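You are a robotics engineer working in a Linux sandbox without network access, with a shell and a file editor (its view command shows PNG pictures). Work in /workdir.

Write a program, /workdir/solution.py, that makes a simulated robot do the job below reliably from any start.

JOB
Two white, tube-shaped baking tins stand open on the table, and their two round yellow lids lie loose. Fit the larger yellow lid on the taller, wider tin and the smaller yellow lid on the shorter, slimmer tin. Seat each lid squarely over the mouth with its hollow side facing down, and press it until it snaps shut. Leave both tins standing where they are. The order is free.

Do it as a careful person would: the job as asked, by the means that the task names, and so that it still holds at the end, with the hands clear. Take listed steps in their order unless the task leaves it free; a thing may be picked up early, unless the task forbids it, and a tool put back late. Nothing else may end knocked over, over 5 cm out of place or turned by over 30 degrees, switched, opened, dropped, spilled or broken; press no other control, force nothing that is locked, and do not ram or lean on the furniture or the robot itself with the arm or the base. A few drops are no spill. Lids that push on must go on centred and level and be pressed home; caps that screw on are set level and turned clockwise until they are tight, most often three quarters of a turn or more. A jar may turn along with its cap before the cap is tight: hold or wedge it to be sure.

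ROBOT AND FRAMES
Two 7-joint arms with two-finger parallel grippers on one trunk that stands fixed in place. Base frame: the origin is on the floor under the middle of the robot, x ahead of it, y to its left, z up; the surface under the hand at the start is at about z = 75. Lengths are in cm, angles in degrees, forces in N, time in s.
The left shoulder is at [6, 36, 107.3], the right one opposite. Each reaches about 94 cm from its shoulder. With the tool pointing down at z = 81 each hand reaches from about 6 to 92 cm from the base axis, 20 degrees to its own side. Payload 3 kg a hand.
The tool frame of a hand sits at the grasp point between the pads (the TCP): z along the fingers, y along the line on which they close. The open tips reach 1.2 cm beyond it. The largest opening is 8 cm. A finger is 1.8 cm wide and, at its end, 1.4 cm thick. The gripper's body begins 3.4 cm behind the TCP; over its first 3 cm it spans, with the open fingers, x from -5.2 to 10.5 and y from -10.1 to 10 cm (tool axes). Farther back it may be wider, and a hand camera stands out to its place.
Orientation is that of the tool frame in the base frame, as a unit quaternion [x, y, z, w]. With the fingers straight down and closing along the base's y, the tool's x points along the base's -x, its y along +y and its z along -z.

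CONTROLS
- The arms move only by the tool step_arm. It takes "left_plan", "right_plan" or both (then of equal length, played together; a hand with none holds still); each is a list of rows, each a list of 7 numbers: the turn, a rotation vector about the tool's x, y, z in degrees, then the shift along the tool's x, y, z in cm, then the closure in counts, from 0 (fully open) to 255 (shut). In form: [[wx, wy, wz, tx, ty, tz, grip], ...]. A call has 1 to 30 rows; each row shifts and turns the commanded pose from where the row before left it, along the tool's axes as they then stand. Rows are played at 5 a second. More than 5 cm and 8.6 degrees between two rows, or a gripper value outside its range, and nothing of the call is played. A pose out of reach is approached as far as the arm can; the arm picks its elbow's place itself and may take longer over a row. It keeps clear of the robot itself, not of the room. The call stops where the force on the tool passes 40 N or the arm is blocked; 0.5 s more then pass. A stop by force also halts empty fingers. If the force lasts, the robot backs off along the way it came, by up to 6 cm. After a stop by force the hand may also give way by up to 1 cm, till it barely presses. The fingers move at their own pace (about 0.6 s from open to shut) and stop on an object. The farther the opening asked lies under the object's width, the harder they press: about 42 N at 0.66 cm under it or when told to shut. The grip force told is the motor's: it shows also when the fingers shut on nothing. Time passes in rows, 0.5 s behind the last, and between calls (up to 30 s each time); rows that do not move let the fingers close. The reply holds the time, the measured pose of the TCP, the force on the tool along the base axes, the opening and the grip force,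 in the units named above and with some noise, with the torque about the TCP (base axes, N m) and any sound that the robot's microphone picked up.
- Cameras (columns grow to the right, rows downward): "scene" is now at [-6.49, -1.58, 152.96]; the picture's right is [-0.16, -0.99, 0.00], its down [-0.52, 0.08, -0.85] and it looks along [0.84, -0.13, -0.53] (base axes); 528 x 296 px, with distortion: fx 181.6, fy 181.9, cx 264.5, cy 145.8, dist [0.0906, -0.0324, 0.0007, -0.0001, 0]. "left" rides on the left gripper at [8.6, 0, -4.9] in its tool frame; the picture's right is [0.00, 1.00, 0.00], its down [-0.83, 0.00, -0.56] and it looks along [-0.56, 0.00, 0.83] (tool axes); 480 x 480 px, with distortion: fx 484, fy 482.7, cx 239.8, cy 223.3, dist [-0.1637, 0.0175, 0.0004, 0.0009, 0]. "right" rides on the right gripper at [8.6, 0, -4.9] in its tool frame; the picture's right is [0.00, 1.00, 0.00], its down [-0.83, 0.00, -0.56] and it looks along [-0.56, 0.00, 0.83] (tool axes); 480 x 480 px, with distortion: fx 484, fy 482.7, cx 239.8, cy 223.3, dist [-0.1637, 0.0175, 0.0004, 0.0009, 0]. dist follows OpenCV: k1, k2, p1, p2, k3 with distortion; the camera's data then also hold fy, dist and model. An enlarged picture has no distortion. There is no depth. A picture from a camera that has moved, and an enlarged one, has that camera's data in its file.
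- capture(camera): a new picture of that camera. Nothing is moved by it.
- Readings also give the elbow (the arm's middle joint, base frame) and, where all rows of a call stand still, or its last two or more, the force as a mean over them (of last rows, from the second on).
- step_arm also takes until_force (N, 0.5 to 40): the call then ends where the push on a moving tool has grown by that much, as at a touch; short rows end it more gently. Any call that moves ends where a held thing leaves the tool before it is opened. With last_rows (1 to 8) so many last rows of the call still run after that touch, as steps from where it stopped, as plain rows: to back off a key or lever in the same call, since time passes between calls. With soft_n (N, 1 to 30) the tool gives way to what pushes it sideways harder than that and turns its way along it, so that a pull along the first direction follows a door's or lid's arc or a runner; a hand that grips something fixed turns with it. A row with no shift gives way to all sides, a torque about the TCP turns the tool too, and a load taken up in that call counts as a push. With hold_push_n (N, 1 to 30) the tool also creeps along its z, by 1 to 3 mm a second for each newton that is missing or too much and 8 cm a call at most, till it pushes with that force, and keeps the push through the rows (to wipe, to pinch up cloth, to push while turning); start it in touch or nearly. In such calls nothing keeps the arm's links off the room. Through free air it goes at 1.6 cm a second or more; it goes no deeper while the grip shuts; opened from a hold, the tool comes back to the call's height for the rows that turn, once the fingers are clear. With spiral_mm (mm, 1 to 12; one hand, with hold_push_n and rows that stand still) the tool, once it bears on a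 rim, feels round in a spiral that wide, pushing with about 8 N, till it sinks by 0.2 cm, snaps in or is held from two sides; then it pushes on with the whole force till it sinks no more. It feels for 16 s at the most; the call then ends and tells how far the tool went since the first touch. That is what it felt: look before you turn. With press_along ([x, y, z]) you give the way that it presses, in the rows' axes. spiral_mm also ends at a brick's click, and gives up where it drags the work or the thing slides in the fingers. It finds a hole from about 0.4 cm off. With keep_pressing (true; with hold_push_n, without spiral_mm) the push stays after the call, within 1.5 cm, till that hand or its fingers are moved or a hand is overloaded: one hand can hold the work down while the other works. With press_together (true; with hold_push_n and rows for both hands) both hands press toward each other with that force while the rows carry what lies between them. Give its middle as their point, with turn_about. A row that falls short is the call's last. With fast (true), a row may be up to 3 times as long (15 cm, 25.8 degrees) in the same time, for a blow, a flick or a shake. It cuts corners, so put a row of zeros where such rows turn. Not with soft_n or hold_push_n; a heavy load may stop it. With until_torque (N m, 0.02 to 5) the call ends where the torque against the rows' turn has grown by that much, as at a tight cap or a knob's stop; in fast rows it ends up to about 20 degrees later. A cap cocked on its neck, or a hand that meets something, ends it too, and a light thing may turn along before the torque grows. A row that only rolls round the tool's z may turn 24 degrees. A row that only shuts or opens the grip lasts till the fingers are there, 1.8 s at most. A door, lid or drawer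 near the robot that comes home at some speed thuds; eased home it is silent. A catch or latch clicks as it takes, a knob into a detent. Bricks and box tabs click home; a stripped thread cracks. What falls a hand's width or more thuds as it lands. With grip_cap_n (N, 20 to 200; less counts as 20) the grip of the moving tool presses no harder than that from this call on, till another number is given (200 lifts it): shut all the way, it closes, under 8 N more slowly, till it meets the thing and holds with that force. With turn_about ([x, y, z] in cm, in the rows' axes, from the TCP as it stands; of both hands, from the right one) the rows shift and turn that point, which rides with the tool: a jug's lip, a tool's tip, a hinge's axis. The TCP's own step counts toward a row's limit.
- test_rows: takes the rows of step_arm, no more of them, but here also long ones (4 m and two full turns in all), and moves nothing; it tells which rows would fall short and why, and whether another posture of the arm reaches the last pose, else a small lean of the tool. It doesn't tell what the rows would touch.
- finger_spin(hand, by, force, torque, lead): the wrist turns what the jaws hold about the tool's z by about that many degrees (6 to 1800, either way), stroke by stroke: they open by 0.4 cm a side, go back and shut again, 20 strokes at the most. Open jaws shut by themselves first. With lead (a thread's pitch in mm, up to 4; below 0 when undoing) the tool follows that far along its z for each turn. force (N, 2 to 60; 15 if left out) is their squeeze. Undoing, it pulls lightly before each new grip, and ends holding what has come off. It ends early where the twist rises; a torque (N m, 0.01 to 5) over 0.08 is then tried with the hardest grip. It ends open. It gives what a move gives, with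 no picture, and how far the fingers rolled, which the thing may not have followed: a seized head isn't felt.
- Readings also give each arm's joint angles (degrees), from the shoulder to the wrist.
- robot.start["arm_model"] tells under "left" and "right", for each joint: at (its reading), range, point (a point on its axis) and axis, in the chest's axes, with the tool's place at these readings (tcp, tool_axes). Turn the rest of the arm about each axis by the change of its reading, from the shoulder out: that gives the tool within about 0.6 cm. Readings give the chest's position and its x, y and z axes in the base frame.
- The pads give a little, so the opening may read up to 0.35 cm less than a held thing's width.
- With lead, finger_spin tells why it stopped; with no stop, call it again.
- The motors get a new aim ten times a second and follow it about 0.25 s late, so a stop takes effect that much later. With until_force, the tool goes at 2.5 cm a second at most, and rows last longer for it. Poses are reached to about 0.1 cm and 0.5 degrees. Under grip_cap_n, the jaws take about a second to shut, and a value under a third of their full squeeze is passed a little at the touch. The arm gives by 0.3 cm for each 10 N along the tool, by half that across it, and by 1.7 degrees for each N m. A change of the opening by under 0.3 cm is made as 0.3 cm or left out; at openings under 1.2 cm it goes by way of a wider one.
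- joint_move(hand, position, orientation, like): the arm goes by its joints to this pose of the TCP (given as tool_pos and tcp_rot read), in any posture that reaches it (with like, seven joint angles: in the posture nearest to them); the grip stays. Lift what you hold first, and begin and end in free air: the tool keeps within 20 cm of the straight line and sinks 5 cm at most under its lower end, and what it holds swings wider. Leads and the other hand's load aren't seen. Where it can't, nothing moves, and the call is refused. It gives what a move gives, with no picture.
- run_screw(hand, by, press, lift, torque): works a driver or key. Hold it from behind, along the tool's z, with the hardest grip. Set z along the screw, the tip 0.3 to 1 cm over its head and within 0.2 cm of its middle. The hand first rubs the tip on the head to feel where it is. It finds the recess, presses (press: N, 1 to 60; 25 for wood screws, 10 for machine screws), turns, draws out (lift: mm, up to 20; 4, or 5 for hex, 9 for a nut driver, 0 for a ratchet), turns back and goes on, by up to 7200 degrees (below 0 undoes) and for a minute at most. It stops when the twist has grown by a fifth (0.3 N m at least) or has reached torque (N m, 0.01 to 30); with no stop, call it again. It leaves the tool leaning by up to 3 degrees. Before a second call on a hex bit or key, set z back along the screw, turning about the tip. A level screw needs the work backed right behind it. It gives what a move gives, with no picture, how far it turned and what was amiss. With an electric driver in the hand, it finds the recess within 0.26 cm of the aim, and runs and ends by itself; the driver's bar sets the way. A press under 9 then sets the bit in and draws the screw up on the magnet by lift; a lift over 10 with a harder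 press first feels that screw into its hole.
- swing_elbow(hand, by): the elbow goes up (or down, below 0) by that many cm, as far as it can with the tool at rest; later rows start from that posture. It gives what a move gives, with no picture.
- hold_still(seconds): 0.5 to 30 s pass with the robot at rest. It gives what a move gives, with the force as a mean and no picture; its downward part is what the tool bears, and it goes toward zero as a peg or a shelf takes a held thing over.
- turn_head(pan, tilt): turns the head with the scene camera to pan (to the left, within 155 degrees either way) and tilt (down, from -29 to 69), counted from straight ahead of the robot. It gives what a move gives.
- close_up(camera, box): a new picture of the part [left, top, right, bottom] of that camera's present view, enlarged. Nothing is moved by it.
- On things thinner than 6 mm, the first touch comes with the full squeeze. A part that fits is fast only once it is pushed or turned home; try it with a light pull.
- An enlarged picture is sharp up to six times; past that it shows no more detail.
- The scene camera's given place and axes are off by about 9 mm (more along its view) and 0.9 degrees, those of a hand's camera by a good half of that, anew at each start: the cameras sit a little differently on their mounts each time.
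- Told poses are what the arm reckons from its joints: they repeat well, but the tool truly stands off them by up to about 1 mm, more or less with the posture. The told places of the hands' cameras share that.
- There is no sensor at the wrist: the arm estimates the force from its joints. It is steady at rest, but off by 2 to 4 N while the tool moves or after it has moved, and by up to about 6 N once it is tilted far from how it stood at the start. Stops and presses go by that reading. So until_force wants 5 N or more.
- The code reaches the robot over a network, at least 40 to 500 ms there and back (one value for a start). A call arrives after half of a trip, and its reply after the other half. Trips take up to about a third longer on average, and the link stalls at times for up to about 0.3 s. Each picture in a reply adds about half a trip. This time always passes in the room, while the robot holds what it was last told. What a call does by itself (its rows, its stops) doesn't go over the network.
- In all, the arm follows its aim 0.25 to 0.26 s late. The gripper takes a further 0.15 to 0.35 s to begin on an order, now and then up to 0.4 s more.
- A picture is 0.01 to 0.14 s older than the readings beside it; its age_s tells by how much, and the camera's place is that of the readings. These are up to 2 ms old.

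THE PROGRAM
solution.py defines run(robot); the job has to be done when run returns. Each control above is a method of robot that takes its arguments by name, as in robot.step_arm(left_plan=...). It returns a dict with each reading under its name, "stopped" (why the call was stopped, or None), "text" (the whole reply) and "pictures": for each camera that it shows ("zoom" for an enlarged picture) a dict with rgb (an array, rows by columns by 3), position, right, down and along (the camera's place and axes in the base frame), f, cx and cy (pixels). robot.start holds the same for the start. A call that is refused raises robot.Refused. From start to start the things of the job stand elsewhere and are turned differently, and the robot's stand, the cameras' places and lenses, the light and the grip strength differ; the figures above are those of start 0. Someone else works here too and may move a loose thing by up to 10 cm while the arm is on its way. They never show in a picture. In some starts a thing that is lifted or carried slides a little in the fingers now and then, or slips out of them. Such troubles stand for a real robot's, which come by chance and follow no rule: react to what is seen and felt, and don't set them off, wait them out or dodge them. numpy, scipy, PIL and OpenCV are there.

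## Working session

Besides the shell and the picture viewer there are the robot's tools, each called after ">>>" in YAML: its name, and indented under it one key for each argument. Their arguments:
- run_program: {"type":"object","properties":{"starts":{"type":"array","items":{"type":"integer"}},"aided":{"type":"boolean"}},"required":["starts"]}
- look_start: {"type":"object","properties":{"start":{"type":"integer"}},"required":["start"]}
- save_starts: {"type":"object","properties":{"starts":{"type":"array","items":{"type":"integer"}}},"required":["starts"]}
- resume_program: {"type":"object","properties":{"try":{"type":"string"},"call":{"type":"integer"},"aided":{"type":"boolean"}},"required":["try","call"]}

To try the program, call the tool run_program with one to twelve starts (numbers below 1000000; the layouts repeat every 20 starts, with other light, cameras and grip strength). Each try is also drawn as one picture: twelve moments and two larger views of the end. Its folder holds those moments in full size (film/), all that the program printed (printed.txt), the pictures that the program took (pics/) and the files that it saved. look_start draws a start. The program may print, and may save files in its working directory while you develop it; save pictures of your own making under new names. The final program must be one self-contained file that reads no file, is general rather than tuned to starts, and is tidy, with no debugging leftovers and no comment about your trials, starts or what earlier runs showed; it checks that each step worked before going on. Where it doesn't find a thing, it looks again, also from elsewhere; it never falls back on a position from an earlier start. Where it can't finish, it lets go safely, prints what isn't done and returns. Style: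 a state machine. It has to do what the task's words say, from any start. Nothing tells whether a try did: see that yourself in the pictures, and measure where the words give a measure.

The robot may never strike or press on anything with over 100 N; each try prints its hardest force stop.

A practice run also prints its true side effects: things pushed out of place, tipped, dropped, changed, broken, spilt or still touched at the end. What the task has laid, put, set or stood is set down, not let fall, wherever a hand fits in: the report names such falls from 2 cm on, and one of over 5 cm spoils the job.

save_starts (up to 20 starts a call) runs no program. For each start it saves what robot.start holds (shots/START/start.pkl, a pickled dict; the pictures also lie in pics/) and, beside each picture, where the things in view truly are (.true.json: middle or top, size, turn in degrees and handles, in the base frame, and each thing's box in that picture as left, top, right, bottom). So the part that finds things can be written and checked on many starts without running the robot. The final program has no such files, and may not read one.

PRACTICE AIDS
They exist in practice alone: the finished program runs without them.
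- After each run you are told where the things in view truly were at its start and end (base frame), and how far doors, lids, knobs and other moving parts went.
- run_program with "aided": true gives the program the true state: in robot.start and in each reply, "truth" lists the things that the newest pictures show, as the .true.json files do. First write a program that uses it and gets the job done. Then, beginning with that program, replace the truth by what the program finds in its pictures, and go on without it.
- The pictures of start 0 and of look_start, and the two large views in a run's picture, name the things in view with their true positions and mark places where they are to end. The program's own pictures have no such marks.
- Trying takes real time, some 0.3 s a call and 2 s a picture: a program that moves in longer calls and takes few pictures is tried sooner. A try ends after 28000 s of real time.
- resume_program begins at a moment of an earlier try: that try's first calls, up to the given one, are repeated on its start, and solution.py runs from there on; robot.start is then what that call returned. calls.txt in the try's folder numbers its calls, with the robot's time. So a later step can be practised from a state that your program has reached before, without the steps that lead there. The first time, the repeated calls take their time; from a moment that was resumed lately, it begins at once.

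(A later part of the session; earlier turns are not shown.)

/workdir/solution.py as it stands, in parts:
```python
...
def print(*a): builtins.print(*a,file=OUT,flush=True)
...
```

```bash
cd /workdir && cat dev/build.sh && bash dev/build.sh final && wc -l solution.py && awk 'length>120' solution.py | head && python3 -c "import ast;ast.parse(open('solution.py').read());print('ok')" && grep -n "open(\|imwrite\|\.save(\|pickle\|truth" solution.py | head
```

```text
cd /workdir; cat src/a_base.py src/b_vision.py src/c_arm.py src/d_job.py > final.py
if [ "$1" = final ]; then cp final.py solution.py; else cat final.py dev/wrap.py $1 > solution.py; fi
python3 -m py_compile solution.py; python3 -m pyflakes final.py 2>/dev/null; wc -l final.py
1417 final.py
1417 solution.py
ok
```

```bash
cd /workdir && cat src/a_base.py src/b_vision.py
```

```text
"""Fit the two yellow lids on their tins and press them home.

The job is a state machine (class Job). Lengths are in cm, angles in degrees, places in the base frame.
A lid's pose is [x, y, z, lean about x, lean about y] of its middle.
"""
from collections import Counter, namedtuple
from dataclasses import dataclass
from enum import Enum, auto
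from functools import partial
from itertools import islice, product

import cv2
import numpy as np
from scipy.ndimage import binary_opening, binary_propagation, gaussian_filter1d, median_filter
from scipy.spatial.transform import Rotation

UP = np.array([0.0, 0.0, 1.0])
TABLE = 75.0
LID_HEIGHT = 1.8


@dataclass(frozen=True)
class Kind:
    """The measures of one tin and its lid."""
    name: str
    height: float       # of the tin
    radius: float       # of the tin's neck, outside
    mouth: float        # of the tin's neck, inside
    skirt: float        # radius of the lid as a camera sees it
    lid: float          # radius of the lid as a finger meets it

    @property
    def rim(self):
        return TABLE + self.height


LARGE = Kind("large", 12.6, 3.9, 3.763, 4.01, 4.3)
SMALL = Kind("small", 10.0, 3.0, 2.911, 3.157, 3.4)


# ---------------------------------------------------------------- geometry

def heading(yaw):
    return np.array([np.cos(np.radians(yaw)), np.sin(np.radians(yaw)), 0.0])


def yaw_of(vector):
    return np.degrees(np.arctan2(vector[1], vector[0]))


def at_height(point, z):
    return np.array([point[0], point[1], z])


def apart(a, b):
    """The distance between two places, seen from above."""
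    return np.hypot(a[0] - b[0], a[1] - b[1])


def circle(centre, radius, count):
    angles = np.arange(count) * 2 * np.pi / count
    return centre + radius * np.column_stack([np.cos(angles), np.sin(angles), np.zeros(count)])


def posed(points, pose):
    return Rotation.from_rotvec([pose[3], pose[4], 0], degrees=True).apply(points) + pose[:3]


def axis_of(pose):
    return posed(UP, pose) - pose[:3]


def lean_of(pose):
    return np.hypot(pose[3], pose[4])


def pose_from(centre, axis):
    hinge = np.cross(UP, axis)
    sine = np.linalg.norm(hinge)
    return np.r_[centre, hinge[:2] / max(sine, 1e-9) * np.degrees(np.arctan2(sine, axis[2]))]


def solve(residual, prior, spread, tolerance, start=None):
    """Least squares about a prior guess; residuals far beyond the tolerance count for little."""
    prior, spread = np.asarray(prior, float), np.asarray(spread, float)
    unit = np.eye(len(prior))
    u = np.zeros(len(prior)) if start is None else (start - prior) / spread
    for _ in range(12):
        r = residual(prior + u * spread)
        slope = np.column_stack([(residual(prior + (u + 1e-3 * e) * spread) - r) / 1e-3 for e in unit])
        weighted = slope.T / (1 + (r / tolerance) ** 2) / (2 * tolerance) ** 2
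        step = np.linalg.solve(weighted @ slope + unit, weighted @ r + u)
        u -= step
        if np.abs(step * spread).max() < 2e-3:
            break
    return prior + u * spread, residual(prior + u * spread)


# ---------------------------------------------------------------- seeing

class View:
    """A picture with its camera. The mount is the camera's shift and turn off its told place."""

    def __init__(self, picture, mount=(0.0,) * 6):
        self.rgb = picture["rgb"].astype(np.float32)
        self.told = np.array(picture["position"]), np.array([picture[k] for k in ("right", "down", "along")])
        self.lens = np.array([[picture["f"], 0, picture["cx"]],
                              [0, picture.get("fy", picture["f"]), picture["cy"]], [0, 0, 1.0]])
        self.distortion = np.array(picture.get("dist", np.zeros(5)), float)
        self.position, self.axes = self.placed(np.array(mount))

    def placed(self, mount):
        position, axes = self.told
        return position + mount[:3] @ axes, Rotation.from_rotvec(mount[3:6], degrees=True).as_matrix().T @ axes

    def ideal(self, points):
        """Places in the picture of a lens of unit length without distortion."""
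        local = (points - self.position) @ self.axes.T
        return local[..., :2] / np.maximum(local[..., 2:], 1e-3)

    def project(self, points):
        x, y = np.moveaxis(self.ideal(points), -1, 0)
        k1, k2, p1, p2, k3 = self.distortion
        r2 = np.minimum(x * x + y * y, 2.0)
        gain = 1 + r2 * (k1 + r2 * (k2 + r2 * k3))
        bent = np.stack([x * gain + 2 * p1 * x * y + p2 * (r2 + 2 * x * x),
                         y * gain + p1 * (r2 + 2 * y * y) + 2 * p2 * x * y], -1)
        return bent * np.diag(self.lens)[:2] + self.lens[:2, 2]

    def rays(self, pixels):
        """The lines of sight through pixels, in the camera's axes."""
        ideal = cv2.undistortPointsIter(np.array(pixels, float).reshape(-1, 1, 2), self.lens, self.distortion,
                                        None, None, (cv2.TERM_CRITERIA_COUNT, 20, 0))[:, 0]
        return np.column_stack([ideal, np.ones(len(ideal))])

    def shows(self, pixels, margin=3):
        size = np.array(self.rgb.shape[1::-1])
        return ((pixels >= margin) & (pixels <= size - 1 - margin)).all(-1)

    def depth(self, point):
        return max((point - self.position) @ self.axes[2], 1.0)

    def scale(self, point):
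        """Pixels per cm at a point."""
        return self.lens[0, 0] / self.depth(point)

    def yellowness(self):
        """From 0 for all that is no more yellow than the table's wood to 1 for a lid."""
        red, green, blue = np.moveaxis(cv2.GaussianBlur(self.rgb, (0, 0), 0.7), -1, 0)
        chroma = (green - blue) / (green + blue + 30)
        wood = chroma[(red > green) & (green > blue) & (chroma < 0.36)]
        return np.clip((chroma - np.float32(np.median(wood) if wood.size else 0.2) - 0.02) / 0.2, 0, 1)


def on_plane(position, axes, rays, z):
    directions = rays @ axes
    return position + directions * ((z - position[2]) / np.minimum(directions[:, 2], -1e-3))[:, None]


def sample(channel, pixels):
    grid = pixels.reshape(len(pixels), -1, 2).astype(np.float32)
    values = cv2.remap(channel, grid, None, cv2.INTER_LINEAR, borderMode=cv2.BORDER_REPLICATE)
    return values.reshape(pixels.shape[:-1] + channel.shape[2:])


def trace_edges(channel, contour, reach, outermost=False):
    """Where a channel falls most steeply, going outward across a closed contour of pixels.

    Gives the pixels of those edges, the contour's normals and the steepness.
    """
    tangents = np.roll(contour, -1, 0) - np.roll(contour, 1, 0)
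    tangents /= np.linalg.norm(tangents, axis=1)[:, None] + 1e-9
    normals = tangents[:, ::-1] * [1, -1]
    normals *= np.sign(((contour - contour.mean(0)) * normals).sum())
    reach = max(reach, 2.5)
    steps = np.arange(-np.ceil(reach) - 2, np.ceil(reach) + 2.1, 0.5)
    lines = contour[:, None] + steps[:, None] * normals[:, None]
    profiles = np.mean([sample(channel, lines + k * tangents[:, None]) for k in range(-2, 3)], axis=0)
    if outermost:
        profiles = np.maximum.accumulate(profiles[:, ::-1], axis=1)[:, ::-1]
    fall = -gaussian_filter1d(profiles, 1.7, order=1, axis=1)
    best = (fall * np.exp(-0.2 * (steps / reach) ** 2) * (np.abs(steps) <= reach)).argmax(1).clip(1, len(steps) - 2)
    before, peak, after = (fall[np.arange(len(best)), best + k] for k in (-1, 0, 1))
    offset = steps[best] + 0.5 * np.clip(0.5 * (before - after) / np.minimum(before - 2 * peak + after, -1e-9), -1, 1)
    return contour + offset[:, None] * normals, normals, peak


def mouth_scores(view, centre, radius, span, step, clear=None):
    """For level places about a centre: how much a dark disc of this radius stands out there (1 at best)."""
    border = int((radius + 1) / step)
    xs, ys = (np.arange(-int(s / step) - border, int(s / step) + border + 1) * step for s in span)
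    places = centre + np.stack(np.broadcast_arrays(xs[:, None], ys[None, :], 0.0), -1)
    pixels = view.project(places)
    light = cv2.GaussianBlur(sample(np.log(view.rgb.mean(2) + 15), pixels), (0, 0), 0.8)
    seen = view.shows(pixels) if clear is None else view.shows(pixels) & (sample(clear, pixels) > 0.5)

    def shifted(image, offset):
        i, j = border + np.rint(offset[:2] / step).astype(int)
        return image[i:i + len(xs) - 2 * border, j:j + len(ys) - 2 * border]

    total, count = 0.0, 0
    for direction in circle(0, 1, 32):
        outer, inner = direction * (radius + 0.1 + step), direction * (radius - 0.15 - 2 * step)
        both = shifted(seen, outer) & shifted(seen, inner)
        total = total + both * np.clip(2 * (shifted(light, outer) - shifted(light, inner)), -1, 1)
        count = count + both
    return shifted(places, np.zeros(2)), total / np.maximum(count, 32 if clear is None else 12)


def peaks(places, scores, size):
    """The scores, with their places, that are fair and the highest in a square about them; the best first."""
    highest = (scores == cv2.dilate(scores, np.ones((size, size)))) & (scores > 0.45)
    return sorted(zip(scores[highest], places[highest]), key=lambda peak: -peak[0])


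def label_score(view, kind, centre, contrast=1.8):
    """How much a tin standing here would have a white side under a mouth that is darker by a contrast (1 at best)."""
    facing = yaw_of(view.position - centre)
    side = np.array([[at_height(centre + kind.radius * heading(facing + turn), z)
                      for z in np.linspace(TABLE + 1.5, kind.rim - 3, 8)] for turn in range(-45, 46, 9)])
    pixels = view.project(side)
    colours = sample(view.rgb, pixels)[view.shows(pixels)]
    if len(colours) < 10:
        return 0.0
    inside = sample(view.rgb, view.project(circle(centre, 0.6 * kind.mouth, 16))[None])[0]
    bright = colours.mean(1) > contrast * np.median(inside.mean(1))
    return np.mean(bright & (np.ptp(colours, axis=1) < 0.3 * colours.max(1)))


def find_tins(view, kind, centre, span):
    """The places of open tins of a kind within a span (x, y) about a centre, each with a score."""
    places, scores = mouth_scores(view, at_height(centre, kind.rim), kind.mouth, span, 0.25)
    return [(score * min(1.0, 0.3 + label_score(view, kind, place)), place)
            for score, place in peaks(places, cv2.GaussianBlur(scores, (0, 0), 1.0), 17)]


Mouth = namedtuple("Mouth", "centre view rays support")


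def trace_mouth(view, centre, radius, radius_spread, clear):
    """The round edge with a dark inside that lies nearest to a level circle."""
    darkness, shape = -np.log(view.rgb[:, :, 2] + 15), np.r_[centre[:2], radius]
    for reach in (0.3, 0.15, 0.1):
        contour = view.project(circle(at_height(shape, centre[2]), shape[2], 90))
        edges, _, steepness = trace_edges(darkness, contour, reach * view.scale(centre))
        seen = view.shows(contour)
        if clear is not None:
            seen &= sample(clear, contour[None])[0] > 0.5
        if seen.sum() < 20:
            return Mouth(centre, view, None, 0.0)
        rays = view.rays(edges[seen & (steepness >= 0.3 * np.median(steepness[seen]))])
        points = on_plane(view.position, view.axes, rays, centre[2])[:, :2]
        shape, errors = solve(lambda s: np.linalg.norm(points - s[:2], axis=1) - s[2],
                              np.r_[shape[:2], radius], [1, 1, radius_spread], reach / 4)
    good = np.abs(errors) < 0.07
    return Mouth(at_height(shape, centre[2]), view, rays[good], good.sum() / seen.sum())


def fit_mouth(view, kind, guess, span, scales=(1.0,), clear=None):
    """The inner edge of a tin's rim near a guess, or None. Only pixels that are marked clear are used."""
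    trials = [(mouth_scores(view, guess, kind.mouth * s, (span, span), 0.1, clear), s) for s in scales]
    (places, scores), scale = max(trials, key=lambda trial: trial[0][1].max())
    mouths = [trace_mouth(view, place, kind.mouth * scale, 0.1 if len(scales) > 1 else 0.02, clear)
              for score, place in peaks(places, scores, 9)[:4] if score > scores.max() - 0.25]
    return max((mouth for mouth in mouths if mouth.support > 0.6), key=lambda mouth: mouth.support, default=None)


def calibrate(mouths, kind):
    """A hand camera's mount and a tin's place from several views of its mouth, with the worst view's misfit."""
    def errors(x):
        return [np.linalg.norm(on_plane(*m.view.placed(x[:6]), m.rays, x[8])[:, :2] - x[6:8], axis=1) - kind.mouth
                for m in mouths]

    x = prior = np.r_[np.zeros(6), mouths[0].centre[:2], kind.rim]
    for tolerance in (0.3, 0.025):
        x, _ = solve(lambda x: np.concatenate(errors(x)), prior, [0.3, 0.3, 0.55, 0.33, 0.33, 0.33, 5, 5, 0.04],
                     tolerance, x)
    return x[:6], at_height(x[6:8], kind.rim), max(np.median(np.abs(e)) for e in errors(x))


def lid_points(kind):
    """Points on a lid's bead and rounded shoulder, about its middle."""
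    shoulder = [(kind.skirt - 0.2 + 0.2 * np.cos(a), LID_HEIGHT - 0.2 + 0.2 * np.sin(a)) for a in (0, 0.5, 1.0, 1.5)]
    return np.vstack([circle((z - LID_HEIGHT / 2) * UP, r, 96) for r, z in [(kind.skirt + 0.075, 0.07)] + shoulder])


def outline(view, points, pose, count=90):
    """Evenly spaced points of a lid that form its outline in a view, in the lid's own frame."""
    ideal = view.ideal(posed(points, pose))
    hull = cv2.convexHull(ideal.astype(np.float32), returnPoints=False)[:, 0]
    hull = np.r_[hull, hull[0]]
    way = np.r_[0, np.cumsum(np.linalg.norm(np.diff(ideal[hull], axis=0), axis=1))]
    marks = np.linspace(0, way[-1], count, endpoint=False)
    return np.column_stack([np.interp(marks, way, coordinate) for coordinate in points[hull].T])


Lid = namedtuple("Lid", "kind pose support")


def fit_lid(view, yellow, kind, prior, spread, start=None, reaches=(0.4, 0.2, 0.1)):
    """A lid's pose from the edges of its outline; the support is the share of the outline that they bear out."""
    points = lid_points(kind)
    pose = prior if start is None else start
    for reach in reaches:
        model = outline(view, points, pose)
        contour, scale = view.project(posed(model, pose)), view.scale(pose[:3])
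        edges, normals, steepness = trace_edges(yellow, contour, reach * scale, outermost=True)
        seen = view.shows(contour)
        use = seen & (steepness > 0.03)
        if use.sum() < 12:
            return Lid(kind, pose, 0.0)
        model, edges, normals = model[use], edges[use], normals[use]
        pose, errors = solve(lambda p: ((view.project(posed(model, p)) - edges) * normals).sum(1) / scale,
                             prior, spread, max(reach / 3, 0.4 / scale), pose)
    return Lid(kind, pose, (np.abs(errors) < max(0.07, 1.0 / scale)).sum() / max(seen.sum(), 30))


def yellow_patches(view, yellow):
    """The border pixels of each patch that is as yellow as a lid, the largest first."""
    mask = cv2.morphologyEx((yellow > 0.55).astype(np.uint8), cv2.MORPH_CLOSE, np.ones((3, 3)))
    borders = [c[:, 0] for c in cv2.findContours(mask, cv2.RETR_EXTERNAL, cv2.CHAIN_APPROX_NONE)[0]]
    borders.sort(key=lambda border: -cv2.contourArea(cv2.convexHull(border)))
    return [border for border in borders[:6] if cv2.contourArea(cv2.convexHull(border)) > 80]


def fit_patch(view, yellow, kind, border, prior, spread):
    """A lid's pose from how far a yellow patch extends each way, refined on the edges."""
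    ways = circle(0, 1, 24)[:, :2]
    extents = view.rays(border)[:, :2] @ ways.T
    whole = view.shows(border[extents.argmax(0)], 2)
    points, depth, pose = lid_points(kind), view.depth(prior[:3]), prior
    for tolerance in (0.4, 0.12):
        pose, _ = solve(lambda p: ((view.ideal(posed(points, p)) @ ways.T).max(0) - extents.max(0))[whole] * depth,
                        prior, spread, tolerance, pose)
    return fit_lid(view, yellow, kind, prior, spread, pose)


def resting_poses(view, pixel, kind, tins):
    """How a lid at a pixel may rest: on the table or on a tin that it covers, level or leaning, or on its edge.

    Each pose comes with the spread of its lean and with how much it is doubted.
    """
    def seen_at(z):
        return on_plane(view.position, view.axes, view.rays([pixel]), z)[0]

    lying = np.r_[seen_at(TABLE + LID_HEIGHT / 2), 0, 0]
    poses = [(lying, 0.5, 0.0), (lying, 12.0, 0.12)]
    for other, tin in tins.items():
        covering = np.r_[seen_at(other.rim), 0, 0]
        if other.radius <= kind.radius and apart(covering, tin) < 13:
            doubt = 0.02 * max(apart(covering, tin) - 3, 0)
            poses += [(covering, 0.5, doubt), (covering, 12.0, doubt + 0.06)]
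    return poses + [(np.r_[seen_at(TABLE + kind.lid), 90 * heading(yaw)[:2]], 12.0, 0.2) for yaw in range(0, 180, 45)]


def halves(border):
    """The two parts of a patch that has a waist, as where two lids touch; else the whole patch."""
    steps = np.abs(np.subtract.outer(np.arange(len(border)), np.arange(len(border))))
    way_round = np.minimum(steps, len(border) - steps)
    waist = (np.linalg.norm(border[:, None] - border, axis=2) + 3) / (way_round + 1)
    first, last = sorted(np.unravel_index(waist.argmin(), waist.shape))
    return [border[first:last], np.vstack([border[last:], border[:first]])] if waist.min() < 0.45 else [border]


def find_lids(view, tins, slack):
    """The lids in a view, the surest first. The slack is how far off their height may seem."""
    def best_lid(border):
        middle, half_width = cv2.minEnclosingCircle(border.astype(np.float32))
        guesses = [(kind, *guess) for kind in (LARGE, SMALL) for guess in resting_poses(view, middle, kind, tins)]
        best = Lid(None, None, 0.3)
        for kind, prior, lean, doubt in sorted(guesses, key=lambda guess: guess[-1]):
            if 0.6 < half_width / view.scale(prior[:3]) / kind.skirt < 1.5 and best.support < 1 - doubt:
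                lid = fit_patch(view, yellow, kind, border, prior, [3, 3, slack / 3, lean, lean])
                in_view = view.shows(view.project(posed(lid_points(kind), lid.pose))).mean()
                support = lid.support - doubt - 0.5 * (1 - in_view)
                if abs(lid.pose[2] - prior[2]) < slack and in_view > 0.5 and support > best.support:
                    best = lid._replace(support=support)
        return best

    yellow, found = view.yellowness(), []
    for patch in yellow_patches(view, yellow):
        whole, parts = best_lid(patch), halves(patch)
        lids = [best_lid(part) for part in parts] if whole.support < 0.8 and len(parts) > 1 else [whole]
        found += lids if max(lid.support for lid in lids) > whole.support else [whole]
    return sorted((lid for lid in found if lid.kind is not None), key=lambda lid: -lid.support)


def unlike_wood(view):
    """The pixels that are greyer or darker than the table, with the thin streaks that lead away from them."""
    red, _, blue = np.moveaxis(cv2.GaussianBlur(view.rgb, (0, 0), 0.7), -1, 0)
    warmth = (red - blue) / (red + blue + 30)
    wood = warmth > np.percentile(warmth, 90) - 0.1
    grey = (warmth < np.median(warmth[wood]) - 0.17) & (red < min(1.35 * np.median(red[wood]), 250))
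    unlike = grey | (red < 0.6 * np.median(red[wood]))
    streaks = warmth < median_filter(warmth, 9) - 0.04
    return binary_propagation(binary_opening(unlike), np.ones((3, 3)), unlike | streaks)


class Ground:
    """Where a view shows the table bare, in cells of 1 cm. For what known posts hide, an earlier map counts."""
    FIRST, COUNT = np.array([20, -80]), np.array([91, 161])

    def __init__(self, view, posts, earlier):
        hidden = np.zeros(view.rgb.shape[:2], np.float32)
        for post in posts:
            rings = np.vstack([circle(at_height(post.centre, z), post.radius + 1, 16) for z in (TABLE, post.top)])
            cv2.fillConvexPoly(hidden, cv2.convexHull(view.project(rings).astype(np.int32)), 1)
        pixels = view.project(np.dstack([*(np.indices(self.COUNT).T + self.FIRST).T, np.full(self.COUNT, TABLE)]))
        wood = sample(cv2.blur(unlike_wood(view).astype(np.float32), (3, 3)), pixels) < 0.35
        self.bare = np.where(sample(hidden, pixels) > 0.5, earlier is None or earlier.bare, wood) & view.shows(pixels)
        self.distances = cv2.distanceTransform(self.bare.astype(np.uint8), cv2.DIST_L2, 5)
        past_edge = np.logical_or.accumulate(self.distances > 2, axis=0)
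        self.things = binary_opening(~self.bare, np.ones((4, 4))) & past_edge

    def cells(self, points):
        return tuple(np.clip(np.rint(points[..., :2] - self.FIRST).astype(int), 0, self.COUNT - 1).T)

    def room(self, place):
        """The distance to the nearest thing or edge of the table."""
        return self.distances[self.cells(place)]

    def clutter(self, points):
        """The share of points that are low over some bulky thing."""
        return np.mean(self.things[self.cells(points)] & (points[:, 2] < TABLE + 12))
```

```bash
cd /workdir && cat src/c_arm.py
```

```text
# ---------------------------------------------------------------- moving

OPEN, AJAR, SHUT = 0, 185, 255
CAMERA = np.array([8.6, 0.0, -4.9])     # in the tool frame
TIP = 1.2                               # how far the fingers reach beyond the TCP
WRIST = 20.7                            # how far the wrist lies behind it
TRAVEL = 96.0                           # a height of the TCP that passes over all on the table


class Interrupted(Exception):
    """A move ended for another reason than a touch that was asked for."""


class Pose(namedtuple("Pose", "place yaw tilt")):
    """The fingers point down, raised toward the yaw by the tilt; the camera rides behind them and looks that way."""

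    @property
    def rotation(self):
        ahead, tilt = heading(self.yaw), np.radians(self.tilt)
        z = np.sin(tilt) * ahead - np.cos(tilt) * UP
        x = -np.cos(tilt) * ahead - np.sin(tilt) * UP
        return np.column_stack([x, np.cross(z, x), z])

    def shifted(self, by):
        return self._replace(place=self.place + by)

    def at(self, z):
        return self._replace(place=at_height(self.place, z))


def bringing(tool_point, target, yaw, tilt):
    """The pose that brings a point that rides with the tool to a target."""
    pose = Pose(np.asarray(target, float), yaw, tilt)
    return pose.shifted(-pose.rotation @ tool_point)


def lowest_tip(tilt):
    """The point of the fingertips, in the tool frame, that comes down first."""
    return np.array([0.85 * np.sign(tilt), 0, TIP])


def viewing(target, yaw, tilt, distance, angle=31.0):
    """The pose from which the hand's camera sees a target at an angle off the fingers' direction."""
    sight = np.array([-np.sin(np.radians(angle)), 0, np.cos(np.radians(angle))])
    return bringing(CAMERA + distance * sight, target, yaw, tilt)


def shell(*spans):
    """Points on the faces of a box."""
    grid = np.stack(np.meshgrid(*[np.linspace(a, b, int((b - a) / 1.2) + 2) for a, b in spans], indexing="ij"), -1)
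    outer = np.ones(grid.shape[:3], bool)
    outer[1:-1, 1:-1, 1:-1] = False
    return grid[outer]


BODY = np.vstack([shell((-3.2, 3.2), (-10.2, 10.2), (-10, -3.4)), shell((-5.3, 5), (-5.5, 5.5), (-16, -5.5)),
                  shell((3, 10.6), (-3, 3), (-12, -3.4)), shell((-5, 5), (-5, 5), (-27, -16))])
FINGER = shell((-1.1, 1.1), (0, 2.6), (-3.4, TIP))
FOREARM = np.array([[back, aside, 0.4 * max(back - 5, 0) - 6]
                    for back in range(-6, 17, 2) for aside in range(-10, 11, 2)])
Post = namedtuple("Post", "centre radius top")


def clearance(points, posts):
    """The least room between some points and some upright round things."""
    return min((np.maximum(np.linalg.norm(points[:, :2] - post.centre[:2], axis=1) - post.radius,
                           points[:, 2] - post.top).min() for post in posts), default=np.inf)


class Arm:
    def __init__(self, robot, side):
        self.robot, self.side = robot, side
        self.sign = 1 if side == "left" else -1
        self.shoulder = np.array(robot.start["chest position"]) + [6, 36 * self.sign, 0]
        self.mount = np.zeros(6)
        self.closure = OPEN
        self.snapped = False
        self.bumps = []
        self.reply = robot.start
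        self.aim = Pose(self.place, 0.0, 0.0)
        self.aim_here()

    @property
    def place(self):
        return np.array(self.reply[self.side + "_tool_pos"])

    @property
    def rotation(self):
        return Rotation.from_quat(self.reply[self.side + "_tcp_rot"]).as_matrix()

    @property
    def width(self):
        return self.reply[self.side + "_width"]

    @property
    def squeeze(self):
        return self.reply[self.side + "_grip_force"]

    @property
    def error(self):
        """How far the hand stands off its aim."""
        return self.place - self.aim.place

    def bearing(self, point):
        return yaw_of(point[:2] - self.shoulder[:2])

    def forearm_end(self, pose):
        """The joint that lies beside the wrist, on the side of the shoulder."""
        z = pose.rotation[:, 2]
        wrist = pose.place - WRIST * z
        inward = self.shoulder - wrist - ((self.shoulder - wrist) @ z) * z
        return wrist + 8.8 * inward / np.linalg.norm(inward)

    def reaches(self, pose):
        """Whether a pose is within the length of upper arm and forearm, with a little to spare."""
        return np.linalg.norm(self.forearm_end(pose) - self.shoulder) < 70.9

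    def can_follow(self, poses):
        """Whether the joints allow these poses, one after the other."""
        reply = self.robot.test_rows(**{self.side + "_plan": self.rows(poses, 50.0, 25.0)})
        return "every row is in reach" in reply["text"]

    def turns(self, step):
        """How far the wrist lets the hand turn away from its bearing."""
        return [self.sign * turn for turn in range(-200, 111, step)]

    def hull(self, poses, opening):
        """Points on the hand and on the underside of the forearm in some poses."""
        finger, points = FINGER + [0, opening / 2, 0], []
        for pose in poses:
            joint = self.forearm_end(pose)
            back = -heading(self.bearing(joint))
            points += [np.vstack([BODY, finger, finger * [1, -1, 1]]) @ pose.rotation.T + pose.place,
                       FOREARM @ [back, np.cross(UP, back), UP] + joint]
        return np.vstack(points)

    def aim_here(self):
        """Take the measured pose as the commanded one, as the robot does after a stop."""
        self.aim_rotation = rotation = self.rotation
        yaw = self.aim.yaw + (yaw_of(rotation[:, 1]) - 90 - self.aim.yaw + 180) % 360 - 180
        tilt = np.degrees(np.arctan2(rotation[:, 2] @ heading(yaw), -rotation[2, 2]))
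        self.aim = Pose(self.place, yaw, tilt)

    def play(self, rows, **options):
        """Play rows; tell whether they ended at the touch that was asked for."""
        for first in range(0, len(rows), 30):
            self.reply = self.robot.step_arm(**{self.side + "_plan": rows[first:first + 30]}, **options)
            self.snapped |= any(line.startswith("heard") and "snap" in line for line in self.reply["text"].split("\n"))
            if self.reply["stopped"]:
                self.aim_here()
                if "as was asked" in self.reply["stopped"]:
                    return True
                raise Interrupted(self.reply["stopped"])
        return False

    def rows(self, poses, step, turn):
        """The rows that lead from the aim through some poses in straight lines."""
        rows, place, rotation = [], self.aim.place, self.aim_rotation
        for start, goal in zip([self.aim, *poses], poses):
            angle = np.hypot(goal.yaw - start.yaw, goal.tilt - start.tilt)
            count = int(max(np.linalg.norm(goal.place - start.place) / step, angle / turn)) + 1
            for share in np.arange(1, count + 1) / count:
                pose = Pose(*(a + (b - a) * share for a, b in zip(start, goal)))
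                twist = Rotation.from_matrix(rotation.T @ pose.rotation).as_rotvec(degrees=True)
                rows.append([*twist.tolist(), *(rotation.T @ (pose.place - place)).tolist(), self.closure])
                place, rotation = pose.place, pose.rotation
        return rows

    def move(self, *poses, step=4.0, turn=7.5, **options):
        """Go through poses; tell whether a touch ended the move."""
        rows = self.rows(poses, step, turn)
        self.aim, self.aim_rotation = poses[-1], poses[-1].rotation
        touched = self.play(rows, **options)
        if not touched and np.linalg.norm(self.error) > 2.0:
            self.aim_here()
            self.bumps.append(poses[-1])
            raise Interrupted("the hand fell short of its aim")
        return touched

    def descend(self, pose, step=1.0):
        """Go down to a pose that should be free, feeling for anything in the way."""
        try:
            if self.move(pose, step=step, until_force=8):
                raise Interrupted("the hand met something on its way down")
        except Interrupted:
            self.bumps.append(pose)
            raise

    def has_bumped(self, pose):
        """Whether the hand has been held up on its way to a pose like this one."""
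        return any(apart(pose.place, bump.place) < 5 and heading(pose.yaw) @ heading(bump.yaw) > 0.5
                   for bump in self.bumps)

    def travel(self, pose):
        """Go up, across and down to a pose that lies above the tins."""
        level = max(TRAVEL, min(pose.place[2], self.aim.place[2]))
        stops = [self.aim.at(level)] if self.aim.place[2] < level - 0.1 else []
        if pose.place[2] < level:
            stops.append(pose.at(level))
        self.move(*stops, pose)

    def grip(self, closure):
        self.closure = closure
        self.play([[0, 0, 0, 0, 0, 0, closure]] * 2)

    def park(self):
        """Stand aside, out of the head's view of the table."""
        pose = Pose(np.array([48, 52 * self.sign, 110.0]), 0.0, 0.0)
        if np.linalg.norm(pose.place - self.aim.place) > 1:
            self.travel(pose)

    def look(self):
        return View(self.robot.capture(camera=self.side)["pictures"][self.side], self.mount)

    def look_closely(self, target, radius):
        """An enlarged picture of what lies within a radius of a target."""
        view = self.look()
        size = np.array(view.rgb.shape[1::-1]) - 1.0
        half = min(radius * view.scale(target), size.min() / 2)
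        middle = np.clip(view.project(target), half, size - half)
        box = np.r_[middle - half, middle + half].tolist()
        return View(self.robot.close_up(camera=self.side, box=box)["pictures"]["zoom"], self.mount)
```

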